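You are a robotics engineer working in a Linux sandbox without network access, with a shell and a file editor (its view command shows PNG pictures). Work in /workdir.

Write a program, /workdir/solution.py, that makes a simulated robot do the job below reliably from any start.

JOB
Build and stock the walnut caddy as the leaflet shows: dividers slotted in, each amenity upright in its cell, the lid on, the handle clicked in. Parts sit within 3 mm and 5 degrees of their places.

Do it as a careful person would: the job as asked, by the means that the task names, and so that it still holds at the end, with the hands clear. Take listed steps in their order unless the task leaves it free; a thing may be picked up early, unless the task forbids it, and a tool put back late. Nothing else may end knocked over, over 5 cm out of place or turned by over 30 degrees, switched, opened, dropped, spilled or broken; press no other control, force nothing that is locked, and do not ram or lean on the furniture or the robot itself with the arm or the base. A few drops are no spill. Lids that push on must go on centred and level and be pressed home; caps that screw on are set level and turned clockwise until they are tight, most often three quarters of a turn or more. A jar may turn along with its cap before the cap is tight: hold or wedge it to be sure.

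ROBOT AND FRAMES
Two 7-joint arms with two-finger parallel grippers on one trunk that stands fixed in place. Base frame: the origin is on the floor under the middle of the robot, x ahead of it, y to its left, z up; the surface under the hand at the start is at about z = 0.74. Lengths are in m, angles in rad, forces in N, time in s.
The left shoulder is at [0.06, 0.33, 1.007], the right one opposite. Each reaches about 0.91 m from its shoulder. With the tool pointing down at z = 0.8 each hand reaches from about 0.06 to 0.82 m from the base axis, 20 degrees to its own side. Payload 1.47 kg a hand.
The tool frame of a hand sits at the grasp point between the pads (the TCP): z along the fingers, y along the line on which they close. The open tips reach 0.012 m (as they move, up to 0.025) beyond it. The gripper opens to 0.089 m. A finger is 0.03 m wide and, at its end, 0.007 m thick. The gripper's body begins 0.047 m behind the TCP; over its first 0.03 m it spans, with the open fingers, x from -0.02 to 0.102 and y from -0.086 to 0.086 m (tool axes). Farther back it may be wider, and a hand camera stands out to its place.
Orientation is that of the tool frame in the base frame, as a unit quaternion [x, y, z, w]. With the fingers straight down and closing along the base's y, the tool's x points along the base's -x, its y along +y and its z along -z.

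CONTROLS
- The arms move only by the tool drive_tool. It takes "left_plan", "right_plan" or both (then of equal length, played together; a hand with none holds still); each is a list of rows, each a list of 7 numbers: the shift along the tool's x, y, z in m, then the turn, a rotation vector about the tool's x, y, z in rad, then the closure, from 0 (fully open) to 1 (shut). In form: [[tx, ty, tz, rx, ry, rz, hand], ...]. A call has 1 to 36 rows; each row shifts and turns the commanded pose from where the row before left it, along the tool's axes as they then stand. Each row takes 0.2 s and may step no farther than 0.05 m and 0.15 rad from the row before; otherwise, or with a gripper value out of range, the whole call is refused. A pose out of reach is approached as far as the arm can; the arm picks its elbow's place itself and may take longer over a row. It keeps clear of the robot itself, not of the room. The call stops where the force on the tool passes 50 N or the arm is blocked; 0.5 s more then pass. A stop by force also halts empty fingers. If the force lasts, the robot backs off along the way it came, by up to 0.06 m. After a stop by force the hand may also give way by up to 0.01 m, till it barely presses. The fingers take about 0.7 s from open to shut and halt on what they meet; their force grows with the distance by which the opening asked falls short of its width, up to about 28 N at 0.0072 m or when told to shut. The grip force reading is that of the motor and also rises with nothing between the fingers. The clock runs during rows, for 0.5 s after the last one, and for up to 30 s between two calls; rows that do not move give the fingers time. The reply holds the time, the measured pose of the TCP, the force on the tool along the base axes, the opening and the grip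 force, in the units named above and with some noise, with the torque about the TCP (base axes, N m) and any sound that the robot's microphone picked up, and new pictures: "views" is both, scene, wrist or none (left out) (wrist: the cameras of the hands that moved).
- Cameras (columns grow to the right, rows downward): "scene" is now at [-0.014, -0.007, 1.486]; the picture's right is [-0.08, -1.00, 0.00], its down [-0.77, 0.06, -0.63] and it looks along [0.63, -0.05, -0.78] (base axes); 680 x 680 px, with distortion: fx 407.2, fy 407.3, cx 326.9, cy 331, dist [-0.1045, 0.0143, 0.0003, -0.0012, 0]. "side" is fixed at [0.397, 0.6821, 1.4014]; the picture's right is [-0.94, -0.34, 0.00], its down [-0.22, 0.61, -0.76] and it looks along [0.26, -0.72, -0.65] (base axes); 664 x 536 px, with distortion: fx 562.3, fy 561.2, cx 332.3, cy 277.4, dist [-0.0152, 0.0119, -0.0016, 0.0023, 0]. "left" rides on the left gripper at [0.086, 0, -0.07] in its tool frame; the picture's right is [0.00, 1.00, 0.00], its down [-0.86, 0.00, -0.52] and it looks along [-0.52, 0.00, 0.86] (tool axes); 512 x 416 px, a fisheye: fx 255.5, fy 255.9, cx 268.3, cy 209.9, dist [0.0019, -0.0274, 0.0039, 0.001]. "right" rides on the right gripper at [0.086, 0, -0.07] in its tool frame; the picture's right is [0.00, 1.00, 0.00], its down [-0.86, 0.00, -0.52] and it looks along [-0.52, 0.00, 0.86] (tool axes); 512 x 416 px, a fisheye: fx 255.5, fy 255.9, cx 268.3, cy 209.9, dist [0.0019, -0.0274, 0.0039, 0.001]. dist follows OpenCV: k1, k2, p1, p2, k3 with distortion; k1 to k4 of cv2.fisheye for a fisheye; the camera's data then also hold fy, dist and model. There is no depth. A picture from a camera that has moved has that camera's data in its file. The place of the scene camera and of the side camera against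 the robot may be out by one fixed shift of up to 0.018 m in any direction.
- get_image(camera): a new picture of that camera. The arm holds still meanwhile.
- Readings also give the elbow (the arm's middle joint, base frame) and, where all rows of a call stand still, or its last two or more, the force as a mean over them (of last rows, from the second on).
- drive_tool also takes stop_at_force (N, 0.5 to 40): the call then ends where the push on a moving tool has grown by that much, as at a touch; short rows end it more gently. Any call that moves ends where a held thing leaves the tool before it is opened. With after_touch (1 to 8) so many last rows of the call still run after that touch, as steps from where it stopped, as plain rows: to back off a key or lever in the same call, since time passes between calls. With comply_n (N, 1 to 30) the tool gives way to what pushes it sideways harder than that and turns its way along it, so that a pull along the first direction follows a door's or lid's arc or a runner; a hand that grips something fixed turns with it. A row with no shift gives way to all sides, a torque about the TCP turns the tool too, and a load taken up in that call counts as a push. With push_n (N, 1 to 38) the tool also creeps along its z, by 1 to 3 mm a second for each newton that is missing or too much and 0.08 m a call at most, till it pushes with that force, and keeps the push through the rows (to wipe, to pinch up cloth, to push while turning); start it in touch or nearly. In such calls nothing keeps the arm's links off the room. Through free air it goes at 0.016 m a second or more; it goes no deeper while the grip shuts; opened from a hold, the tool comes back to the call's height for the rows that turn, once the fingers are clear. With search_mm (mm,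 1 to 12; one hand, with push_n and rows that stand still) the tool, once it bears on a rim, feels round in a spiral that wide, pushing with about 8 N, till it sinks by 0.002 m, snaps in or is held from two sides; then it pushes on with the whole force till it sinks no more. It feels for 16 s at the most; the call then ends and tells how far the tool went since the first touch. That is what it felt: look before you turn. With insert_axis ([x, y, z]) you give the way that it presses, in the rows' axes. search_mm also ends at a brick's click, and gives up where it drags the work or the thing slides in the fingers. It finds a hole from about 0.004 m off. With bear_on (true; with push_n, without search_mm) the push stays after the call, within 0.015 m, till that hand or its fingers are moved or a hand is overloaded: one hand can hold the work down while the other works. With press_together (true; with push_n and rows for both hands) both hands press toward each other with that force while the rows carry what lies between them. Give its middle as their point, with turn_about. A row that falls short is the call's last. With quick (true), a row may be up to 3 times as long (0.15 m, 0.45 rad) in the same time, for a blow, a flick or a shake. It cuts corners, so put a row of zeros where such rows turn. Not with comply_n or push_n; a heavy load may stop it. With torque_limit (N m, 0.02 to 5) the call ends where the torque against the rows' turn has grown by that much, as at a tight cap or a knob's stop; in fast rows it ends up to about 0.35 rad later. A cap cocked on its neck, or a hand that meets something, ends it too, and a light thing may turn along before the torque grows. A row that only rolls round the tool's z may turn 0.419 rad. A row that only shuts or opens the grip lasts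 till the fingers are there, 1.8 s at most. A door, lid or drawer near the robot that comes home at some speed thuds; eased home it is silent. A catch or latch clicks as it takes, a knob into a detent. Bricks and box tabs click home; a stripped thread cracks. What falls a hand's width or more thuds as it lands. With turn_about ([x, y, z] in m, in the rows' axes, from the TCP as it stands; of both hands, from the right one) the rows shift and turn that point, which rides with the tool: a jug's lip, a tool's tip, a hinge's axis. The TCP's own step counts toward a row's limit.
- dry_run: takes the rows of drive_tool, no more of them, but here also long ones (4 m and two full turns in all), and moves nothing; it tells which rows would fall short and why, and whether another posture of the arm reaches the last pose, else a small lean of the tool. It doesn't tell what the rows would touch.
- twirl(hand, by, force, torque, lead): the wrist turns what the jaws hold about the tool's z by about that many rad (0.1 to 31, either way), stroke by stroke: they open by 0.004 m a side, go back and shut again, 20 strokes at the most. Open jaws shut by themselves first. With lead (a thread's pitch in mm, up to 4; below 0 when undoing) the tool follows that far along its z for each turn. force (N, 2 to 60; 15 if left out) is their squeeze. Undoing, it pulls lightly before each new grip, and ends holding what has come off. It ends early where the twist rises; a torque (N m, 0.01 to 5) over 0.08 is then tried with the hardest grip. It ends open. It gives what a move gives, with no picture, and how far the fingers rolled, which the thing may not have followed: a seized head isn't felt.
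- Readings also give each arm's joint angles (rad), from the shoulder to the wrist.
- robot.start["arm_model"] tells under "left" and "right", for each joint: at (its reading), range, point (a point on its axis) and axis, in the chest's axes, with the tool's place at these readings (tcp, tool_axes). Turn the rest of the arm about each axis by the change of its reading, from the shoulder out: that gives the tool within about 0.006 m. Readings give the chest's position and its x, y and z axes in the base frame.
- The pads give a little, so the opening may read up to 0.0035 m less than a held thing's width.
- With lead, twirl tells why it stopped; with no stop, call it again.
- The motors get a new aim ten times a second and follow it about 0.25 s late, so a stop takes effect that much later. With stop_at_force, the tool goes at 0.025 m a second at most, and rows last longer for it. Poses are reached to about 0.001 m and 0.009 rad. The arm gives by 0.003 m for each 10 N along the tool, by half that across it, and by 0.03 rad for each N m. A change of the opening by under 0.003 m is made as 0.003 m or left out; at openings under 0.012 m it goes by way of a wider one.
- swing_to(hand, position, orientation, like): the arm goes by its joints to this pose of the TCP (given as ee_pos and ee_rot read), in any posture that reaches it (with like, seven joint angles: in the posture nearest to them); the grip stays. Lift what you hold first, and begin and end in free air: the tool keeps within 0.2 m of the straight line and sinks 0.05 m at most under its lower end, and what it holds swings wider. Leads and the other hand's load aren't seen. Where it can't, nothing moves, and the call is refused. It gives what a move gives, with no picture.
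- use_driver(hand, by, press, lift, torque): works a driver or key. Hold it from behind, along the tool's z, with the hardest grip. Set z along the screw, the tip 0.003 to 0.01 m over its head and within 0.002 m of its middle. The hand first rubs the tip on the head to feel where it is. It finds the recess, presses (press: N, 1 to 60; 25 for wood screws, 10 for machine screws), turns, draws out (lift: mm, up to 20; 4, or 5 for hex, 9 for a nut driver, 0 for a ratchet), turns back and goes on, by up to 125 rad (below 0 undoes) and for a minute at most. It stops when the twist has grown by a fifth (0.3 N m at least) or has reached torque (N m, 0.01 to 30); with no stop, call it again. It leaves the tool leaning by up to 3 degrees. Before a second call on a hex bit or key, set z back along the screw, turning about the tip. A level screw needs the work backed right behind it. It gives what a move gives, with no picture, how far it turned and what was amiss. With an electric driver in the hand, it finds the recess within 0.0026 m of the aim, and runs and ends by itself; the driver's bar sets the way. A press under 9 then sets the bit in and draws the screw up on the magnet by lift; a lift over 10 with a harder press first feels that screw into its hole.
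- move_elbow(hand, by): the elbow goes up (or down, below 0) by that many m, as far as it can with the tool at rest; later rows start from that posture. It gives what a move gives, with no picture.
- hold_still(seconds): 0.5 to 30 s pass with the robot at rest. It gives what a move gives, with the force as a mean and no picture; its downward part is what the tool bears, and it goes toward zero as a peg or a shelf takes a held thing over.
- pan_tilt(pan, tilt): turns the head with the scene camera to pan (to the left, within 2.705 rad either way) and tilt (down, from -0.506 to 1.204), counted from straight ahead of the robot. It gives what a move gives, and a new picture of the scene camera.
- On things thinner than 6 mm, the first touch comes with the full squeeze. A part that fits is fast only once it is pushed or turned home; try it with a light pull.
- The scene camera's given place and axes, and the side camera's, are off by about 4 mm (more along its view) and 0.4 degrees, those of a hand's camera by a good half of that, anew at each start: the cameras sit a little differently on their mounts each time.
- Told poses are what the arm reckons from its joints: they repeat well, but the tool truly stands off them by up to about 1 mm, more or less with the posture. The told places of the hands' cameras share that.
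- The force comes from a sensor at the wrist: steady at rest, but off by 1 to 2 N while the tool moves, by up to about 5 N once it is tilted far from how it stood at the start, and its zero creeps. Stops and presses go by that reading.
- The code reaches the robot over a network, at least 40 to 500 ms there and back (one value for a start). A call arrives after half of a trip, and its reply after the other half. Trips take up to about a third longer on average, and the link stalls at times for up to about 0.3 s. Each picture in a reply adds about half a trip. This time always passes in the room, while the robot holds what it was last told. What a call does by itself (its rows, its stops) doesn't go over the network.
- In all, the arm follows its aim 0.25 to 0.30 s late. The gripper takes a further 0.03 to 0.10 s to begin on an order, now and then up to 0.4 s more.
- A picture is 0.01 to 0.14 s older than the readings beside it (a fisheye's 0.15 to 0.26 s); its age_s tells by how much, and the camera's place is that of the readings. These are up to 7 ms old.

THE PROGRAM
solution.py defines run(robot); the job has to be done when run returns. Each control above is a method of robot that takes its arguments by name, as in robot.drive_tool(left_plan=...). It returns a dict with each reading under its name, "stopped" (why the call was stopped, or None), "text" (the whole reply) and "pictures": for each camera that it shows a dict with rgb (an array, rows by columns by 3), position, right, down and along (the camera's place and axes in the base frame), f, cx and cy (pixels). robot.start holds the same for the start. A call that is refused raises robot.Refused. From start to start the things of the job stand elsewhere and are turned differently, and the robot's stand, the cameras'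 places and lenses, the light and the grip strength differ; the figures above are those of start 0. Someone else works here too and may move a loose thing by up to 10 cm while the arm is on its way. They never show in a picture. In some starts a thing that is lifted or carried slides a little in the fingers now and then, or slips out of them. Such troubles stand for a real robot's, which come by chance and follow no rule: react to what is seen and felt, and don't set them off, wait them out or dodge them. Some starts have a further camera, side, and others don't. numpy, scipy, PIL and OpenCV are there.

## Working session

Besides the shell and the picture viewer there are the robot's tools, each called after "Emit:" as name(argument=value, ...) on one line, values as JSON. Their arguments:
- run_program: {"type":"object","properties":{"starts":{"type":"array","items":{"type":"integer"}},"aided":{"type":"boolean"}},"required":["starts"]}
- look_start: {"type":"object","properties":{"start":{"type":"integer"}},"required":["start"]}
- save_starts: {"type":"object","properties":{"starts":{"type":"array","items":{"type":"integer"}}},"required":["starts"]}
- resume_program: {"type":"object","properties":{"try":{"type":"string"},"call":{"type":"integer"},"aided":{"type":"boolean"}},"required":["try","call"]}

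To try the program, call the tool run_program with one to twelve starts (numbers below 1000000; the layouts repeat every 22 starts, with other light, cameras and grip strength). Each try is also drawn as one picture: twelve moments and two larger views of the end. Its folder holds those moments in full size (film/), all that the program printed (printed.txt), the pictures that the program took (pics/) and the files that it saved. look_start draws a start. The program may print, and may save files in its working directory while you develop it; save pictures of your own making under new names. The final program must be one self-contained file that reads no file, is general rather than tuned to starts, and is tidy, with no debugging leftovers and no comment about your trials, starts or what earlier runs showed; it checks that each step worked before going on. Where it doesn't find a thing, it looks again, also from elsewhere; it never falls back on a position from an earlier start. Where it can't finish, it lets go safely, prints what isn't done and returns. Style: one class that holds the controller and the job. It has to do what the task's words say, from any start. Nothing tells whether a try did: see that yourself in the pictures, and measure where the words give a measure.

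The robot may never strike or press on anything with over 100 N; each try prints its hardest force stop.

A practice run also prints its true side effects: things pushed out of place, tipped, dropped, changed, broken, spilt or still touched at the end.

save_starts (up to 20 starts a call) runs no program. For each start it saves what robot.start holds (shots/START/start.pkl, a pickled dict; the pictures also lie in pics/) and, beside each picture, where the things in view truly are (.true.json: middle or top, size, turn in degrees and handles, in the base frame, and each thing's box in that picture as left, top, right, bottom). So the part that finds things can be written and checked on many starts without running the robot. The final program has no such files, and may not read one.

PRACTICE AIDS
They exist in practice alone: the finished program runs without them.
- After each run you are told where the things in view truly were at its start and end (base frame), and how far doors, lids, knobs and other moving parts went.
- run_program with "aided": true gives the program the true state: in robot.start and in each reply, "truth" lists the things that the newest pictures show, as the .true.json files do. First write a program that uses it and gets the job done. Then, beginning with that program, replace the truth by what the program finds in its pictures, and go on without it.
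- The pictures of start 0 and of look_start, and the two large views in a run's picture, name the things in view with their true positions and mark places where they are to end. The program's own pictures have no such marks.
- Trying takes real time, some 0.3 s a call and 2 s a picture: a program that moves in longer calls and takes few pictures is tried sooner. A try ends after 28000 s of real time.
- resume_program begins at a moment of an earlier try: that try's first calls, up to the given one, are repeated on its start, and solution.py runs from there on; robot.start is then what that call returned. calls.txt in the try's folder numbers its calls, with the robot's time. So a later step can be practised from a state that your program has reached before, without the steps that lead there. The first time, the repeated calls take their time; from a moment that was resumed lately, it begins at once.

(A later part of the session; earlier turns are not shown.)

View /workdir/v/a.png

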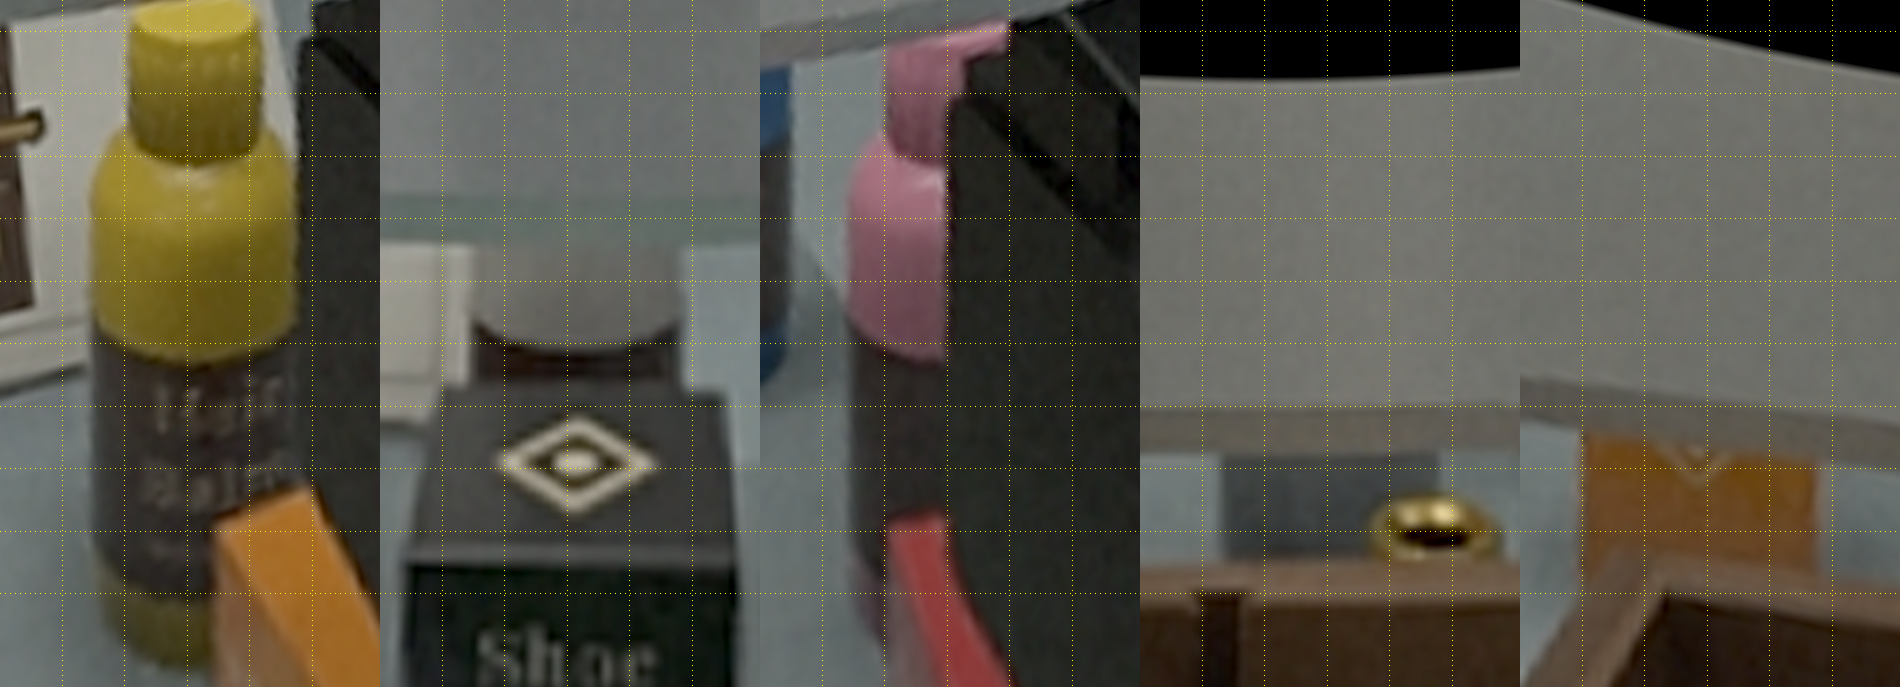

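View /workdir/v/b.png

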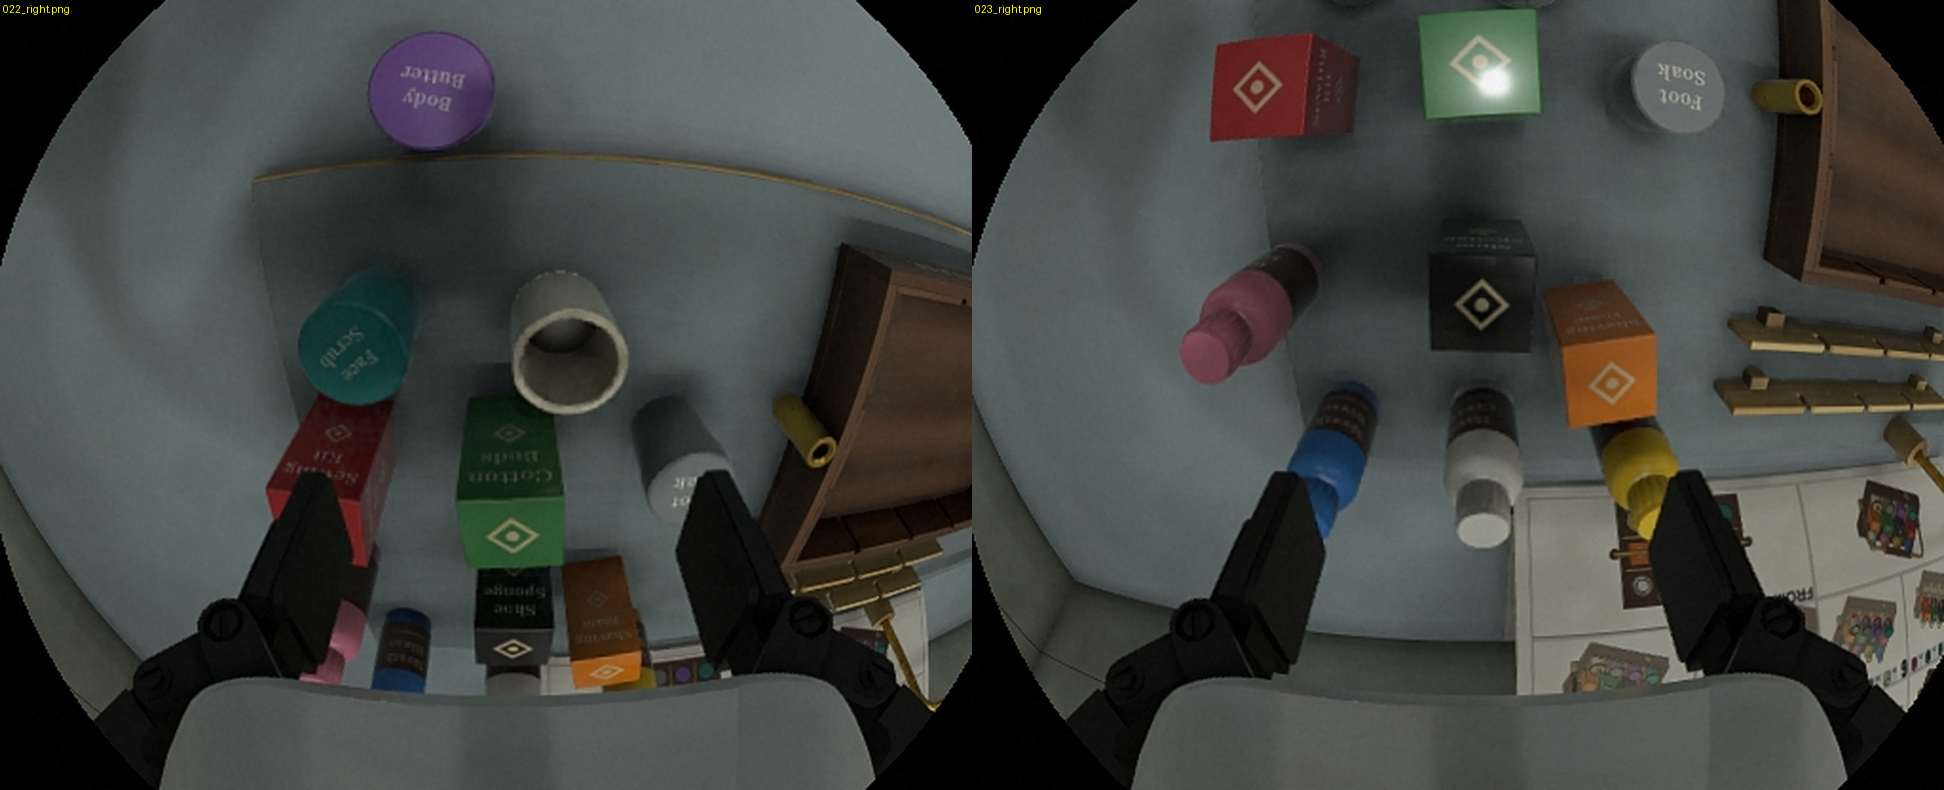

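```bash
cd /workdir; ls -la; ls runs shots | head -50; cat base.py; cat cam.py
```

```text
total 72
drwxr-xr-x  7 agent agent 4096 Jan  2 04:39 .
drwxr-xr-x 22 root  root  4096 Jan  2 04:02 ..
-rw-r--r--  1 agent agent 4313 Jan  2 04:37 base.py
-rw-r--r--  1 agent agent 6082 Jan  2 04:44 cam.py
-rw-r--r--  1 agent agent 2163 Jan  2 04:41 e1.py
-rw-r--r--  1 agent agent  623 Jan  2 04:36 k.py
-rw-r--r--  1 agent agent  655 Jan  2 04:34 mont.py
drwxr-xr-x  2 agent agent 4096 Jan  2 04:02 pics
drwxr-xr-x  7 agent agent 4096 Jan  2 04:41 runs
drwxr-xr-x 26 agent agent 4096 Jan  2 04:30 shots
-rw-r--r--  1 agent agent 6476 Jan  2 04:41 solution.py
drwxr-xr-x  3 agent agent 4096 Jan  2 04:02 start0
-rw-r--r--  1 agent agent 1159 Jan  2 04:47 t.py
-rw-r--r--  1 agent agent  947 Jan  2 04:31 tr.py
drwxr-xr-x  2 agent agent 4096 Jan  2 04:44 v
runs:
003_start12
004_start0
005_start0
006_start0
007_start0

shots:
0
1
10
11
12
13
14
15
16
17
18
19
2
20
21
22
23
3
4
5
6
7
8
9
import numpy as np, cv2, pickle, time
from scipy.spatial.transform import Rotation as Rot
DOWN=np.diag([-1.,1.,-1.])
def Rz(a): return Rot.from_rotvec([0,0,a]).as_matrix()
def Ry(a): return Rot.from_rotvec([0,a,0]).as_matrix()
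def Rx(a): return Rot.from_rotvec([a,0,0]).as_matrix()
def ori(yaw=0.,lean=0.):
    return Rz(yaw)@Ry(-lean)@DOWN
class B:
    def __init__(s,robot):
        s.r=robot; s.last=dict(robot.start); s.grip={'left':0.,'right':0.}; s.n=0
    def upd(s,r):
        s.last.update(r); return r
    def pose(s,h):
        return np.array(s.last[h+'_ee_pos']),Rot.from_quat(s.last[h+'_ee_rot']).as_matrix()
    def rows(s,p0,R0,p1,R1,g,step=0.04,turn=0.13):
        rv=Rot.from_matrix(R0.T@R1).as_rotvec()
        n=int(max(1,np.ceil(np.linalg.norm(p1-p0)/step),np.ceil(np.linalg.norm(rv)/turn)))
        out=[];R=R0
        for i in range(n):
            out.append([*map(float,R.T@(p1-p0)/n),*map(float,rv/n),float(g)])
            R=R@Rot.from_rotvec(rv/n).as_matrix()
        return out
    def go(s,h,p,R=None,g=None,step=0.04,turn=0.13,still=0,**kw):
        p0,R0=s.pose(h)
        if R is None: R=R0
        if g is not None: s.grip[h]=g
        rows=s.rows(p0,R0,np.array(p,float),R,s.grip[h],step,turn)+[[0]*6+[s.grip[h]]]*still
        for i in range(0,len(rows),36):
            r=s.upd(s.r.drive_tool(**{h+'_plan':rows[i:i+36]},**kw))
        p2,R2=s.pose(h)
        print(h,'t %.1f'%r['clock'],'to',np.round(p,4),'err',np.round((p2-p)*1000,1),np.round(Rot.from_matrix(R2@R.T).as_rotvec(),4),r['stopped'],r[h+'_ft_force'],r[h+'_finger_gap'])
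        return r
    def snap(s,cam,name=None):
        r=s.upd(s.r.get_image(camera=cam))
        return r['pictures'][cam]
def rotv(v):
    return cv2.Rodrigues(np.asarray(v,float))[0]
class Kin:
    def __init__(s,start,h):
        m=start['arm_model'][h]
        s.q0=np.array(m['at']);s.pt=np.array(m['point'])+np.array(start['chest position']);s.ax=np.array(m['axis']);s.ax/=np.linalg.norm(s.ax,axis=1)[:,None]
        s.lo,s.hi=np.array(m['range']).T
        s.tcp=np.array(m['tcp'])+np.array(start['chest position']);s.R0=Rot.from_matrix(np.array(m['tool_axes']).T).as_matrix()
    def fk(s,q):
        R=np.eye(3);t=np.zeros(3);P=[];A=[]
        for i in range(7):
            P.append(R@s.pt[i]+t);A.append(R@s.ax[i])
            Q=rotv(s.ax[i]*(q[i]-s.q0[i]))
            t=t+R@(s.pt[i]-Q@s.pt[i]);R=R@Q
        return R@s.tcp+t,R@s.R0,np.array(P),np.array(A)
    def ik(s,p,R,q,it=100):
        q=np.array(q,float)
        for _ in range(it):
            p1,R1,P,A=s.fk(q)
            e=np.r_[p-p1,0.3*cv2.Rodrigues(R@R1.T)[0].ravel()]
            if np.linalg.norm(e)<2e-4: return q,True
            J=np.r_[np.cross(A,p1-P).T,0.3*A.T]
            d=J.T@np.linalg.solve(J@J.T+1e-4*np.eye(6),e)
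            q=np.clip(q+d*min(1,0.3/np.abs(d).max()),s.lo+0.02,s.hi-0.02)
        return q,False
class C(B):
    def __init__(s,robot):
        B.__init__(s,robot); s.cmd={h:s.pose(h) for h in ('left','right')}; s.kin={h:Kin(robot.start,h) for h in ('left','right')}
    def rep(s,h,r,tag=''):
        p,R=s.cmd[h];p2,R2=s.pose(h)
        t=[l for l in r['text'].split('\n') if not any(l.startswith(k) for k in ('clock','left_','right_','chest','head','left joints','right joints'))]
        print(tag,h[0],'t%.1f'%r['clock'],np.round(p,4),'e',np.round((p2-p)*1000,1),np.round(Rot.from_matrix(R2@R.T).as_rotvec()*1000),r['stopped'] or '',r[h+'_ft_force'],r[h+'_finger_gap'],r[h+'_joint angles'],t or '')
    def go(s,h,p,R=None,g=None,step=0.04,turn=0.13,still=0,**kw):
        p0,R0=s.cmd[h]
        if R is None: R=R0
        if g is not None: s.grip[h]=g
        p=np.array(p,float)
        rows=s.rows(p0,R0,p,R,s.grip[h],step,turn)+[[0]*6+[s.grip[h]]]*still
        for i in range(0,len(rows),36):
            r=s.upd(s.r.drive_tool(**{h+'_plan':rows[i:i+36]},**kw))
        s.cmd[h]=(p,R)
        s.rep(h,r)
        if r['stopped'] or 'out of reach' in r['text']: s.cmd[h]=s.pose(h)
        return r
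    def swing(s,h,p,R,like):
        q,ok=s.kin[h].ik(np.array(p),R,like)
        r=s.upd(s.r.swing_to(hand=h,position=list(map(float,p)),orientation=[float(x) for x in Rot.from_matrix(R).as_quat()],like=[float(x) for x in q]))
        s.cmd[h]=(np.array(p,float),R); print('like',np.round(q,2),ok); s.rep(h,r,'swing'); return r
import numpy as np, cv2, json
from scipy.spatial.transform import Rotation as Rot
class Cam:
    def __init__(s,d,err=None):
        s.d=d; s.rgb=d.get('rgb')
        R=np.array([d['right'],d['down'],d['along']],float).T
        s.R0=Rot.from_matrix(R).as_matrix(); s.p0=np.array(d['position'],float)
        s.f=np.array([d['f'],d.get('fy',d['f'])]); s.c=np.array([d['cx'],d['cy']]); s.k=np.array(d.get('dist',[0]*5),float); s.fish=d.get('model')=='fisheye'
        s.set(np.zeros(6) if err is None else err)
    def set(s,e):
        s.p=s.p0+s.R0@e[:3]; s.R=s.R0@cv2.Rodrigues(np.array(e[3:6],float))[0]; return s
    def proj(s,P):
        X=(np.asarray(P,float)-s.p)@s.R; k=s.k
        if s.fish:
            r=np.hypot(X[...,0],X[...,1])+1e-12; t=np.arctan2(r,X[...,2]); t2=t*t
            u=X[...,:2]*(t*(1+t2*(k[0]+t2*(k[1]+t2*(k[2]+t2*k[3]))))/r)[...,None]
        else:
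            x=X[...,0]/X[...,2];y=X[...,1]/X[...,2];r2=x*x+y*y;g=1+r2*(k[0]+r2*(k[1]+r2*k[4]))
            u=np.stack([x*g+2*k[2]*x*y+k[3]*(r2+2*x*x),y*g+k[2]*(r2+2*y*y)+2*k[3]*x*y],-1)
        return u*s.f+s.c
    def ray(s,uv):
        uv=np.asarray(uv,float); sh=uv.shape[:-1]; K=np.array([[s.f[0],0,s.c[0]],[0,s.f[1],s.c[1]],[0,0,1]])
        n=(cv2.fisheye.undistortPoints(uv.reshape(-1,1,2),K,s.k) if s.fish else cv2.undistortPoints(uv.reshape(-1,1,2),K,s.k)).reshape(-1,2)
        v=np.c_[n,np.ones(len(n))]@s.R.T
        return (v/np.linalg.norm(v,axis=1)[:,None]).reshape(*sh,3)
    def at(s,uv,z):
        v=s.ray(uv); return s.p+v*((z-s.p[2])/v[...,2])[...,None]
    def ortho(s,o,a,b,na,nb,res):
        i,j=np.mgrid[0:nb,0:na]
        P=np.array(o)+j[...,None]*res*np.array(a)+i[...,None]*res*np.array(b)
        uv=s.proj(P).astype(np.float32)
        return cv2.remap(s.rgb,uv[...,0],uv[...,1],cv2.INTER_CUBIC)
def load(f,err=None):
    d=json.load(open(f+'.json')); d['rgb']=cv2.imread(f+'.png')[...,::-1].copy(); return Cam(d,err)
def save(f,im,gamma=1.0):
    cv2.imwrite(f,(255*(np.clip(im,0,255)/255.)**gamma).astype(np.uint8)[...,::-1])
def grid(im,o,a,b,res,step=0.01):
    im=im.copy(); ia=int(np.argmax(np.abs(a))); ib=int(np.argmax(np.abs(b)))
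    for ax,(k,v,n) in enumerate(((ia,a,im.shape[1]),(ib,b,im.shape[0]))):
        e=sorted([o[k],o[k]+v[k]*res*n])
        for t in np.arange(np.ceil(e[0]/step),e[1]/step)*step:
            j=int(round((t-o[k])/v[k]/res))
            if 0<=j<n:
                if ax==0: im[::6,j]=(255,255,0); cv2.putText(im,'%.0f'%(t*1000),(j+2,12),0,0.4,(0,255,255))
                else: im[j,::6]=(255,255,0); cv2.putText(im,'%.0f'%(t*1000),(2,j-2),0,0.4,(0,255,255))
    return im
def free_mask(cam):
    if hasattr(cam,'free'): return cam.free
    h,w=cam.rgb.shape[:2]; y,x=np.mgrid[0:h,0:w]
    m=np.ones((h,w),np.uint8)
    if cam.fish:
        m[np.hypot(x-cam.c[0],y-cam.c[1])>268]=0
        m[345:]=0
        for s in(-1,1):
            pts=np.array([[75,243],[125,243],[185,330],[230,360],[75,360]],float); pts[:,0]=cam.c[0]+s*pts[:,0]; pts[:,1]+=cam.c[1]-210
            cv2.fillPoly(m,[pts.astype(np.int32)],0)
    m[:3]=0;m[-3:]=0;m[:,:3]=0;m[:,-3:]=0
    cam.free=m; return m
def samp(img,uv):
    uv=uv.astype(np.float32); return cv2.remap(img,uv[...,0],uv[...,1],cv2.INTER_LINEAR,borderMode=cv2.BORDER_REPLICATE)
def find_edges(cam,P,T,reach):
    if not hasattr(cam,'fl'): cam.fl=cv2.GaussianBlur(cam.rgb.astype(np.float32),(0,0),0.6)
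    uv=cam.proj(P);t=cam.proj(P+1e-4*T)-uv;t/=np.linalg.norm(t,axis=1)[:,None]+1e-12;n=t[:,::-1]*[1,-1]
    s=np.arange(-reach-1.5,reach+1.6,0.5)
    pr=sum(samp(cam.fl,uv[:,None]+s[None,:,None]*n[:,None]+k*t[:,None]) for k in(-1,0,1))/3
    g=np.linalg.norm(pr[:,2:]-pr[:,:-2],axis=2);s=s[1:-1]
    pk=(g[:,1:-1]>=g[:,:-2])&(g[:,1:-1]>g[:,2:])
    sc=g[:,1:-1]*pk*np.exp(-0.5*(s[1:-1]/reach)**2)
    j=sc.argmax(1)+1;i=np.arange(len(j));a,b,c=g[i,j-1],g[i,j],g[i,j+1]
    off=s[j]+0.25*(a-c)/np.minimum(a-2*b+c,-1e-6)
    h,w=cam.rgb.shape[:2]
    ok=(sc.max(1)>3)&(free_mask(cam)[np.clip(uv[:,1],0,h-1).astype(int),np.clip(uv[:,0],0,w-1).astype(int)]>0)
    return uv+off[:,None]*n,n,ok
def seg(a,b,n):
    a=np.array(a,float);b=np.array(b,float);t=(np.arange(n)+0.5)/n
    return a+t[:,None]*(b-a),np.tile((b-a)/np.linalg.norm(b-a),(n,1))
def rect(a,b,z,n=30):
    c=[(a,b,z),(-a,b,z),(-a,-b,z),(a,-b,z)]
    return [seg(c[i],c[(i+1)%4],n) for i in range(4)]
def cat(L): return np.vstack([l[0] for l in L]),np.vstack([l[1] for l in L])
def place(PT,x,y,yaw):
    R=Rot.from_rotvec([0,0,yaw]).as_matrix(); return PT[0]@R.T+[x,y,0],PT[1]@R.T
def fit(model,x0,sig,ncam,reaches,verbose=False):
    x=np.array(x0,float);x0=x.copy();sig=np.array(sig,float)
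    for reach in reaches:
        cor=[find_edges(*model(x,i),reach) for i in range(ncam)]
        def res(x):
            o=[]
            for i,(q,n,ok) in enumerate(cor):
                c,P,T=model(x,i); o.append(((c.proj(P[ok])-q[ok])*n[ok]).sum(1))
            return o
        r=np.concatenate(res(x));J=np.array([(np.concatenate(res(x+1e-5*e))-r)/1e-5 for e in np.eye(len(x))]).T
        d=np.zeros(len(x))
        for _ in range(8):
            w=1/(1+((r+J@d)/max(0.3,reach*0.15))**2)
            H=J.T@(J*w[:,None])+np.diag(1/sig**2)
            d=-np.linalg.solve(H,J.T@(w*r)+(x-x0)/sig**2)
        x=x+d
    rs=res(x)
    if verbose: print('med',[round(float(np.median(np.abs(r))),2) for r in rs])
    return x,np.sqrt(np.diag(np.linalg.inv(H)))
def draw(cam,P,scale=2,col=(255,255,0),im=None,gamma=0.7):
    if im is None: im=cv2.resize((255*(cam.rgb/255.)**gamma).astype(np.uint8),None,fx=scale,fy=scale,interpolation=cv2.INTER_CUBIC)
    for u in (cam.proj(P)+0.5)*scale-0.5:
        if np.abs(u).max()<1e4: cv2.circle(im,(int(round(u[0]*16)),int(round(u[1]*16))),8,col,-1,cv2.LINE_AA,4)
    return im
def rod(c,a,b,r,n):
    P,T=seg(a,b,n); N=np.cross(T,P-c.p); N/=np.linalg.norm(N,axis=1)[:,None]
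    return np.r_[P+r*N,P-r*N],np.r_[T,T]
def tri(obs):
    A=np.zeros((3,3));b=np.zeros(3)
    for c,uv in obs:
        v=c.ray(np.array([uv],float))[0];M=np.eye(3)-np.outer(v,v);A+=M;b+=M@c.p
    return np.linalg.solve(A,b)
```

View /workdir/start0/pics/000_scene.png

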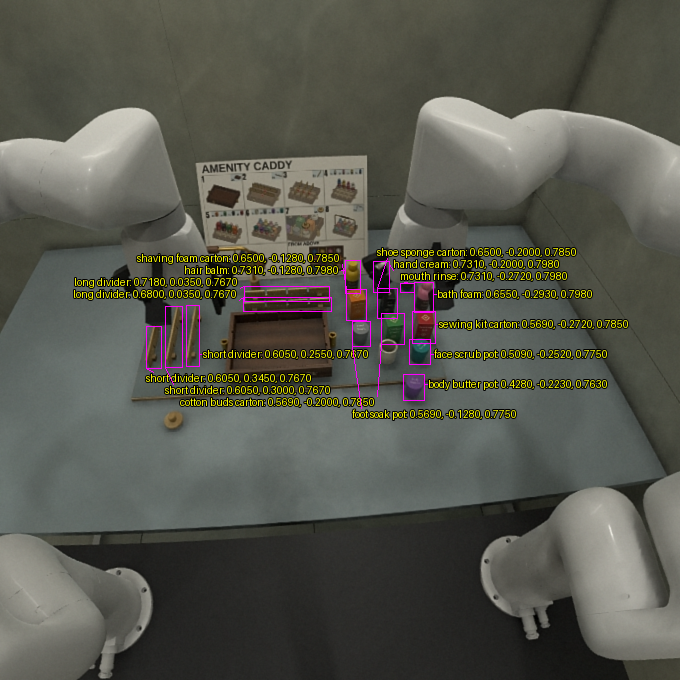

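```bash
cd /workdir; cat mont.py tr.py e1.py; ls runs/007_start0/pics | head -100; ls shots/14 shots/14/pics; cat shots/14/pics/000_scene.true.json | head -80; ls v
```

```text
import sys
from PIL import Image, ImageDraw
def mont(files,out,cols=3,scale=1.0,rot=False,crop=None):
    ims=[Image.open(f).convert('RGB') for f in files]
    if crop: ims=[i.crop(crop) for i in ims]
    if rot: ims=[i.rotate(180) for i in ims]
    ims=[i.resize((int(i.width*scale),int(i.height*scale)),Image.LANCZOS) for i in ims]
    w=max(i.width for i in ims);h=max(i.height for i in ims)
    W=Image.new('RGB',(w*min(cols,len(ims)),h*((len(ims)+cols-1)//cols)))
    for k,i in enumerate(ims):
        W.paste(i,((k%cols)*w,(k//cols)*h)); ImageDraw.Draw(W).text(((k%cols)*w+3,(k//cols)*h+3),files[k].split('/')[-1],fill=(255,255,0))
    W.save(out)
import json,glob,sys,pickle
def truth(i):
    out={}
    for f in sorted(glob.glob(f'shots/{i}/pics/*.true.json')):
        for t in json.load(open(f))['things']:
            out[(t['name'],tuple(t['centre']))]=t
    return list(out.values())
if __name__=='__main__':
    for i in range(24):
        T=truth(i)
        d=pickle.load(open(f'shots/{i}/start.pkl','rb'))
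        print('==',i,len(T),'side' in d['pictures'],d['left_ee_pos'],d['right_ee_pos'],d['chest position'])
        s=''
        for t in sorted(T,key=lambda t:t['name']):
            if 'divider' in t['name']:
                s+=f" {t['name'][0]}{t['centre'][:2]}{t['yaw']:.0f}"
        print(s, T[0]['foot_top_z'])
        s=''
        for t in sorted(T,key=lambda t:t['name']):
            if 'divider' not in t['name'] and (t['tilt']!=0 ):
                s+=f" {t['name']}{t['centre']} yaw{t['yaw']:.0f} tilt{t['tilt']} {t['foot_top_z']};"
        if s: print('   LYING',s)
def run(robot):
    b=C(robot)
    like=[-1.0,0.8,1.7,2.1,-0.7,1.3,-2.6]
    b.swing('left',[0.45,0.30,1.0],ori(),like)
    b.swing('right',[0.45,-0.30,1.0],ori(),like)
    b.snap('scene')
    W=dict(views='wrist',still=2)
    b.go('right',[0.50,-0.2,0.98],ori(),**W)
    b.go('right',[0.58,0.035,0.92],ori(),**W)
    b.go('right',[0.58,0.055,0.85],ori(),**W)
    b.go('right',[0.56,0.02,0.90],ori(-1.57),**W)
    b.go('right',[0.58,0.055,0.82],ori(-1.57),**W)
    b.go('right',[0.52,0.055,0.92],ori(-3.14),**W)
    b.go('right',[0.55,0.055,0.83],ori(-3.14),**W)
    b.go('right',[0.55,0.0,0.90],ori(-1.57,0.5),**W)
    b.go('right',[0.52,0.05,0.90],ori(0,-0.5),**W)
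    b.go('right',[0.52,0.05,0.90],ori(0,0.4),**W)
    b.go('right',[0.56,-0.06,0.90],ori(0,0),**W)
    b.go('right',[0.62,-0.06,0.86],ori(0,0),**W)
    b.go('right',[0.53,-0.2,0.86],ori(0,0),**W)
    b.go('right',[0.68,-0.2,0.9],ori(0,0),**W)
    b.go('right',[0.50,-0.3,0.98],ori())
    b.go('left',[0.45,0.27,0.85],ori(),**W)
    b.go('left',[0.40,0.27,0.80],ori(),**W)
    b.go('left',[0.36,0.27,0.80],ori(0,0.5),**W)
    b.go('left',[0.43,0.27,0.80],ori(1.57,0),**W)
    b.go('left',[0.60,0.30,0.90],ori(),**W)
    b.go('left',[0.62,0.30,0.83],ori(),**W)
    b.go('left',[0.62,0.25,0.95],ori(0,0.4),**W)
    b.go('left',[0.72,0.25,0.98],ori(0,0.5),**W)
    b.go('left',[0.66,0.15,0.9],ori(0,0.4),**W)
    b.go('left',[0.66,0.36,0.9],ori(0,0.4),**W)
    b.go('left',[0.62,0.2,0.95],ori(1.57,0),**W)
    b.go('left',[0.56,0.06,0.85],ori(1.57,0),**W)
    b.go('left',[0.66,0.08,0.85],ori(1.57,0),**W)
    b.go('left',[0.58,0.06,0.86],ori(0,0),**W)
    b.go('left',[0.54,0.06,0.86],ori(3.14,0),**W) if 0 else None
    b.go('left',[0.4,0.12,0.92],ori(0,0),**W)
    b.go('right',[0.4,-0.06,0.98],ori(-0.0,0))
    b.go('right',[0.4,-0.1,0.98],ori(0,0))
    b.go('left',[0.4,0.12,0.92],ori(1.57,0))
    b.swing('right',[0.4,-0.06,1.0],ori(1.57,1.0),[-1.0,0.8,1.7,2.1,-1.7,1.3,2.0])
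    for g in (0,0.55,1):
        b.go('left',[0.4,0.12,0.92],ori(1.57,0),g=g,still=5)
        b.snap('right');b.snap('left')
    b.go('left',[0.4,0.12,0.92],ori(0,0),g=0.55,still=5)
    b.snap('right');b.snap('scene')
000_left.json
000_left.png
000_right.json
000_right.png
000_scene.json
000_scene.png
000_side.json
000_side.png
004_scene.json
004_scene.png
005_right.json
005_right.png
006_right.json
006_right.png
007_right.json
007_right.png
009_right.json
009_right.png
010_right.json
010_right.png
012_right.json
012_right.png
013_right.json
013_right.png
015_right.json
015_right.png
016_right.json
016_right.png
018_right.json
018_right.png
019_right.json
019_right.png
021_right.json
021_right.png
022_right.json
022_right.png
023_right.json
023_right.png
026_left.json
026_left.png
028_left.json
028_left.png
029_left.json
029_left.png
030_left.json
030_left.png
032_left.json
032_left.png
033_left.json
033_left.png
035_left.json
035_left.png
036_left.json
036_left.png
037_left.json
037_left.png
039_left.json
039_left.png
040_left.json
040_left.png
042_left.json
042_left.png
043_left.json
043_left.png
044_left.json
044_left.png
046_left.json
046_left.png
054_right.json
054_right.png
055_left.json
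055_left.png
058_right.json
058_right.png
059_left.json
059_left.png
061_right.json
061_right.png
062_left.json
062_left.png
065_right.json
065_right.png
066_scene.json
066_scene.png
shots/14:
pics
start.pkl

shots/14/pics:
000_left.json
000_left.png
000_left.true.json
000_right.json
000_right.png
000_right.true.json
000_scene.json
000_scene.png
000_scene.true.json
000_side.json
000_side.png
000_side.true.json
{"time_s": 0.0, "things": [{"name": "long divider", "centre": [0.73, 0.135, 0.767], "size": [0.209, 0.004, 0.03], "yaw": -90.0, "tilt": 0, "foot_top_z": [0.752, 0.782], "box": [288, 338, 364, 354]}, {"name": "long divider", "centre": [0.768, 0.135, 0.767], "size": [0.209, 0.004, 0.03], "yaw": -90.0, "tilt": 0, "foot_top_z": [0.752, 0.782], "box": [292, 329, 365, 345]}, {"name": "short divider", "centre": [0.655, 0.445, 0.767], "size": [0.157, 0.004, 0.03], "yaw": 0.0, "tilt": 0, "foot_top_z": [0.752, 0.782], "box": [197, 329, 223, 377]}, {"name": "short divider", "centre": [0.655, 0.4, 0.767], "size": [0.157, 0.004, 0.03], "yaw": 0.0, "tilt": 0, "foot_top_z": [0.752, 0.782], "box": [214, 331, 237, 379]}, {"name": "short divider", "centre": [0.655, 0.355, 0.767], "size": [0.157, 0.004, 0.03], "yaw": 0.0, "tilt": 0, "foot_top_z": [0.752, 0.782], "box": [230, 343, 247, 381]}, {"name": "mouth rinse", "centre": [0.744, -0.277, 0.756], "size": [0.034, 0.034, 0.092], "yaw": -3.0, "tilt": 91, "foot_top_z": [0.733, 0.779]}, {"name": "hair balm", "centre": [0.781, -0.028, 0.798], "size": [0.034, 0.034, 0.092], "yaw": -95.0, "tilt": 0, "foot_top_z": [0.752, 0.844], "box": [379, 318, 393, 347]}, {"name": "bath foam", "centre": [0.686, -0.263, 0.756], "size": [0.034, 0.034, 0.092], "yaw": -177.0, "tilt": 91, "foot_top_z": [0.733, 0.779], "box": [451, 369, 489, 385]}, {"name": "hand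 cream", "centre": [0.872, -0.125, 0.757], "size": [0.034, 0.034, 0.092], "yaw": 92.0, "tilt": 90, "foot_top_z": [0.737, 0.777], "box": [412, 314, 424, 332]}, {"name": "sewing kit carton", "centre": [0.619, -0.172, 0.785], "size": [0.036, 0.036, 0.066], "yaw": -97.0, "tilt": 0, "foot_top_z": [0.752, 0.818], "box": [430, 371, 451, 402]}, {"name": "shoe sponge carton", "centre": [0.687, -0.117, 0.785], "size": [0.036, 0.036, 0.066], "yaw": -159.0, "tilt": 0, "foot_top_z": [0.752, 0.818], "box": [407, 353, 429, 377]}, {"name": "cotton buds carton", "centre": [0.619, -0.1, 0.785], "size": [0.036, 0.036, 0.066], "yaw": -87.0, "tilt": 0, "foot_top_z": [0.752, 0.818], "box": [402, 368, 421, 398]}, {"name": "shaving foam carton", "centre": [0.698, -0.017, 0.785], "size": [0.036, 0.036, 0.066], "yaw": -71.0, "tilt": 0, "foot_top_z": [0.752, 0.818], "box": [371, 342, 390, 371]}, {"name": "face scrub pot", "centre": [0.443, -0.114, 0.763], "size": [0.038, 0.038, 0.046], "yaw": 12.0, "tilt": 0, "foot_top_z": [0.74, 0.786], "box": [405, 438, 425, 463]}, {"name": "body butter pot", "centre": [0.518, -0.192, 0.775], "size": [0.038, 0.038, 0.046], "yaw": 10.0, "tilt": 0, "foot_top_z": [0.752, 0.798], "box": [440, 411, 460, 436]}, {"name": "foot soak pot", "centre": [0.619, -0.028, 0.775], "size": [0.038, 0.038, 0.046], "yaw": -90.0, "tilt": 0, "foot_top_z": [0.752, 0.798], "box": [374, 371, 390, 393]}]}a.png
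all0.png
all1.png
b.png
el.npy
s0.png
s1.png
x.npy
```

```bash
cd /workdir; python -c "
import cv2,numpy as np
ims=[]
for i in range(22):
    im=cv2.imread(f'shots/{i}/pics/000_scene.png')[150:500,60:620]
    im=(255*(im/255.)**0.7).astype(np.uint8)
    cv2.putText(im,str(i),(5,25),0,1,(0,255,255),2); ims.append(im)
ims+= [ims[0]*0]*2
cv2.imwrite('v/all_a.png',np.vstack([np.hstack(ims[i:i+3]) for i in range(0,12,3)]))
cv2.imwrite('v/all_b.png',np.vstack([np.hstack(ims[i:i+3]) for i in range(12,24,3)]))
"
```

```text
(no output)
```

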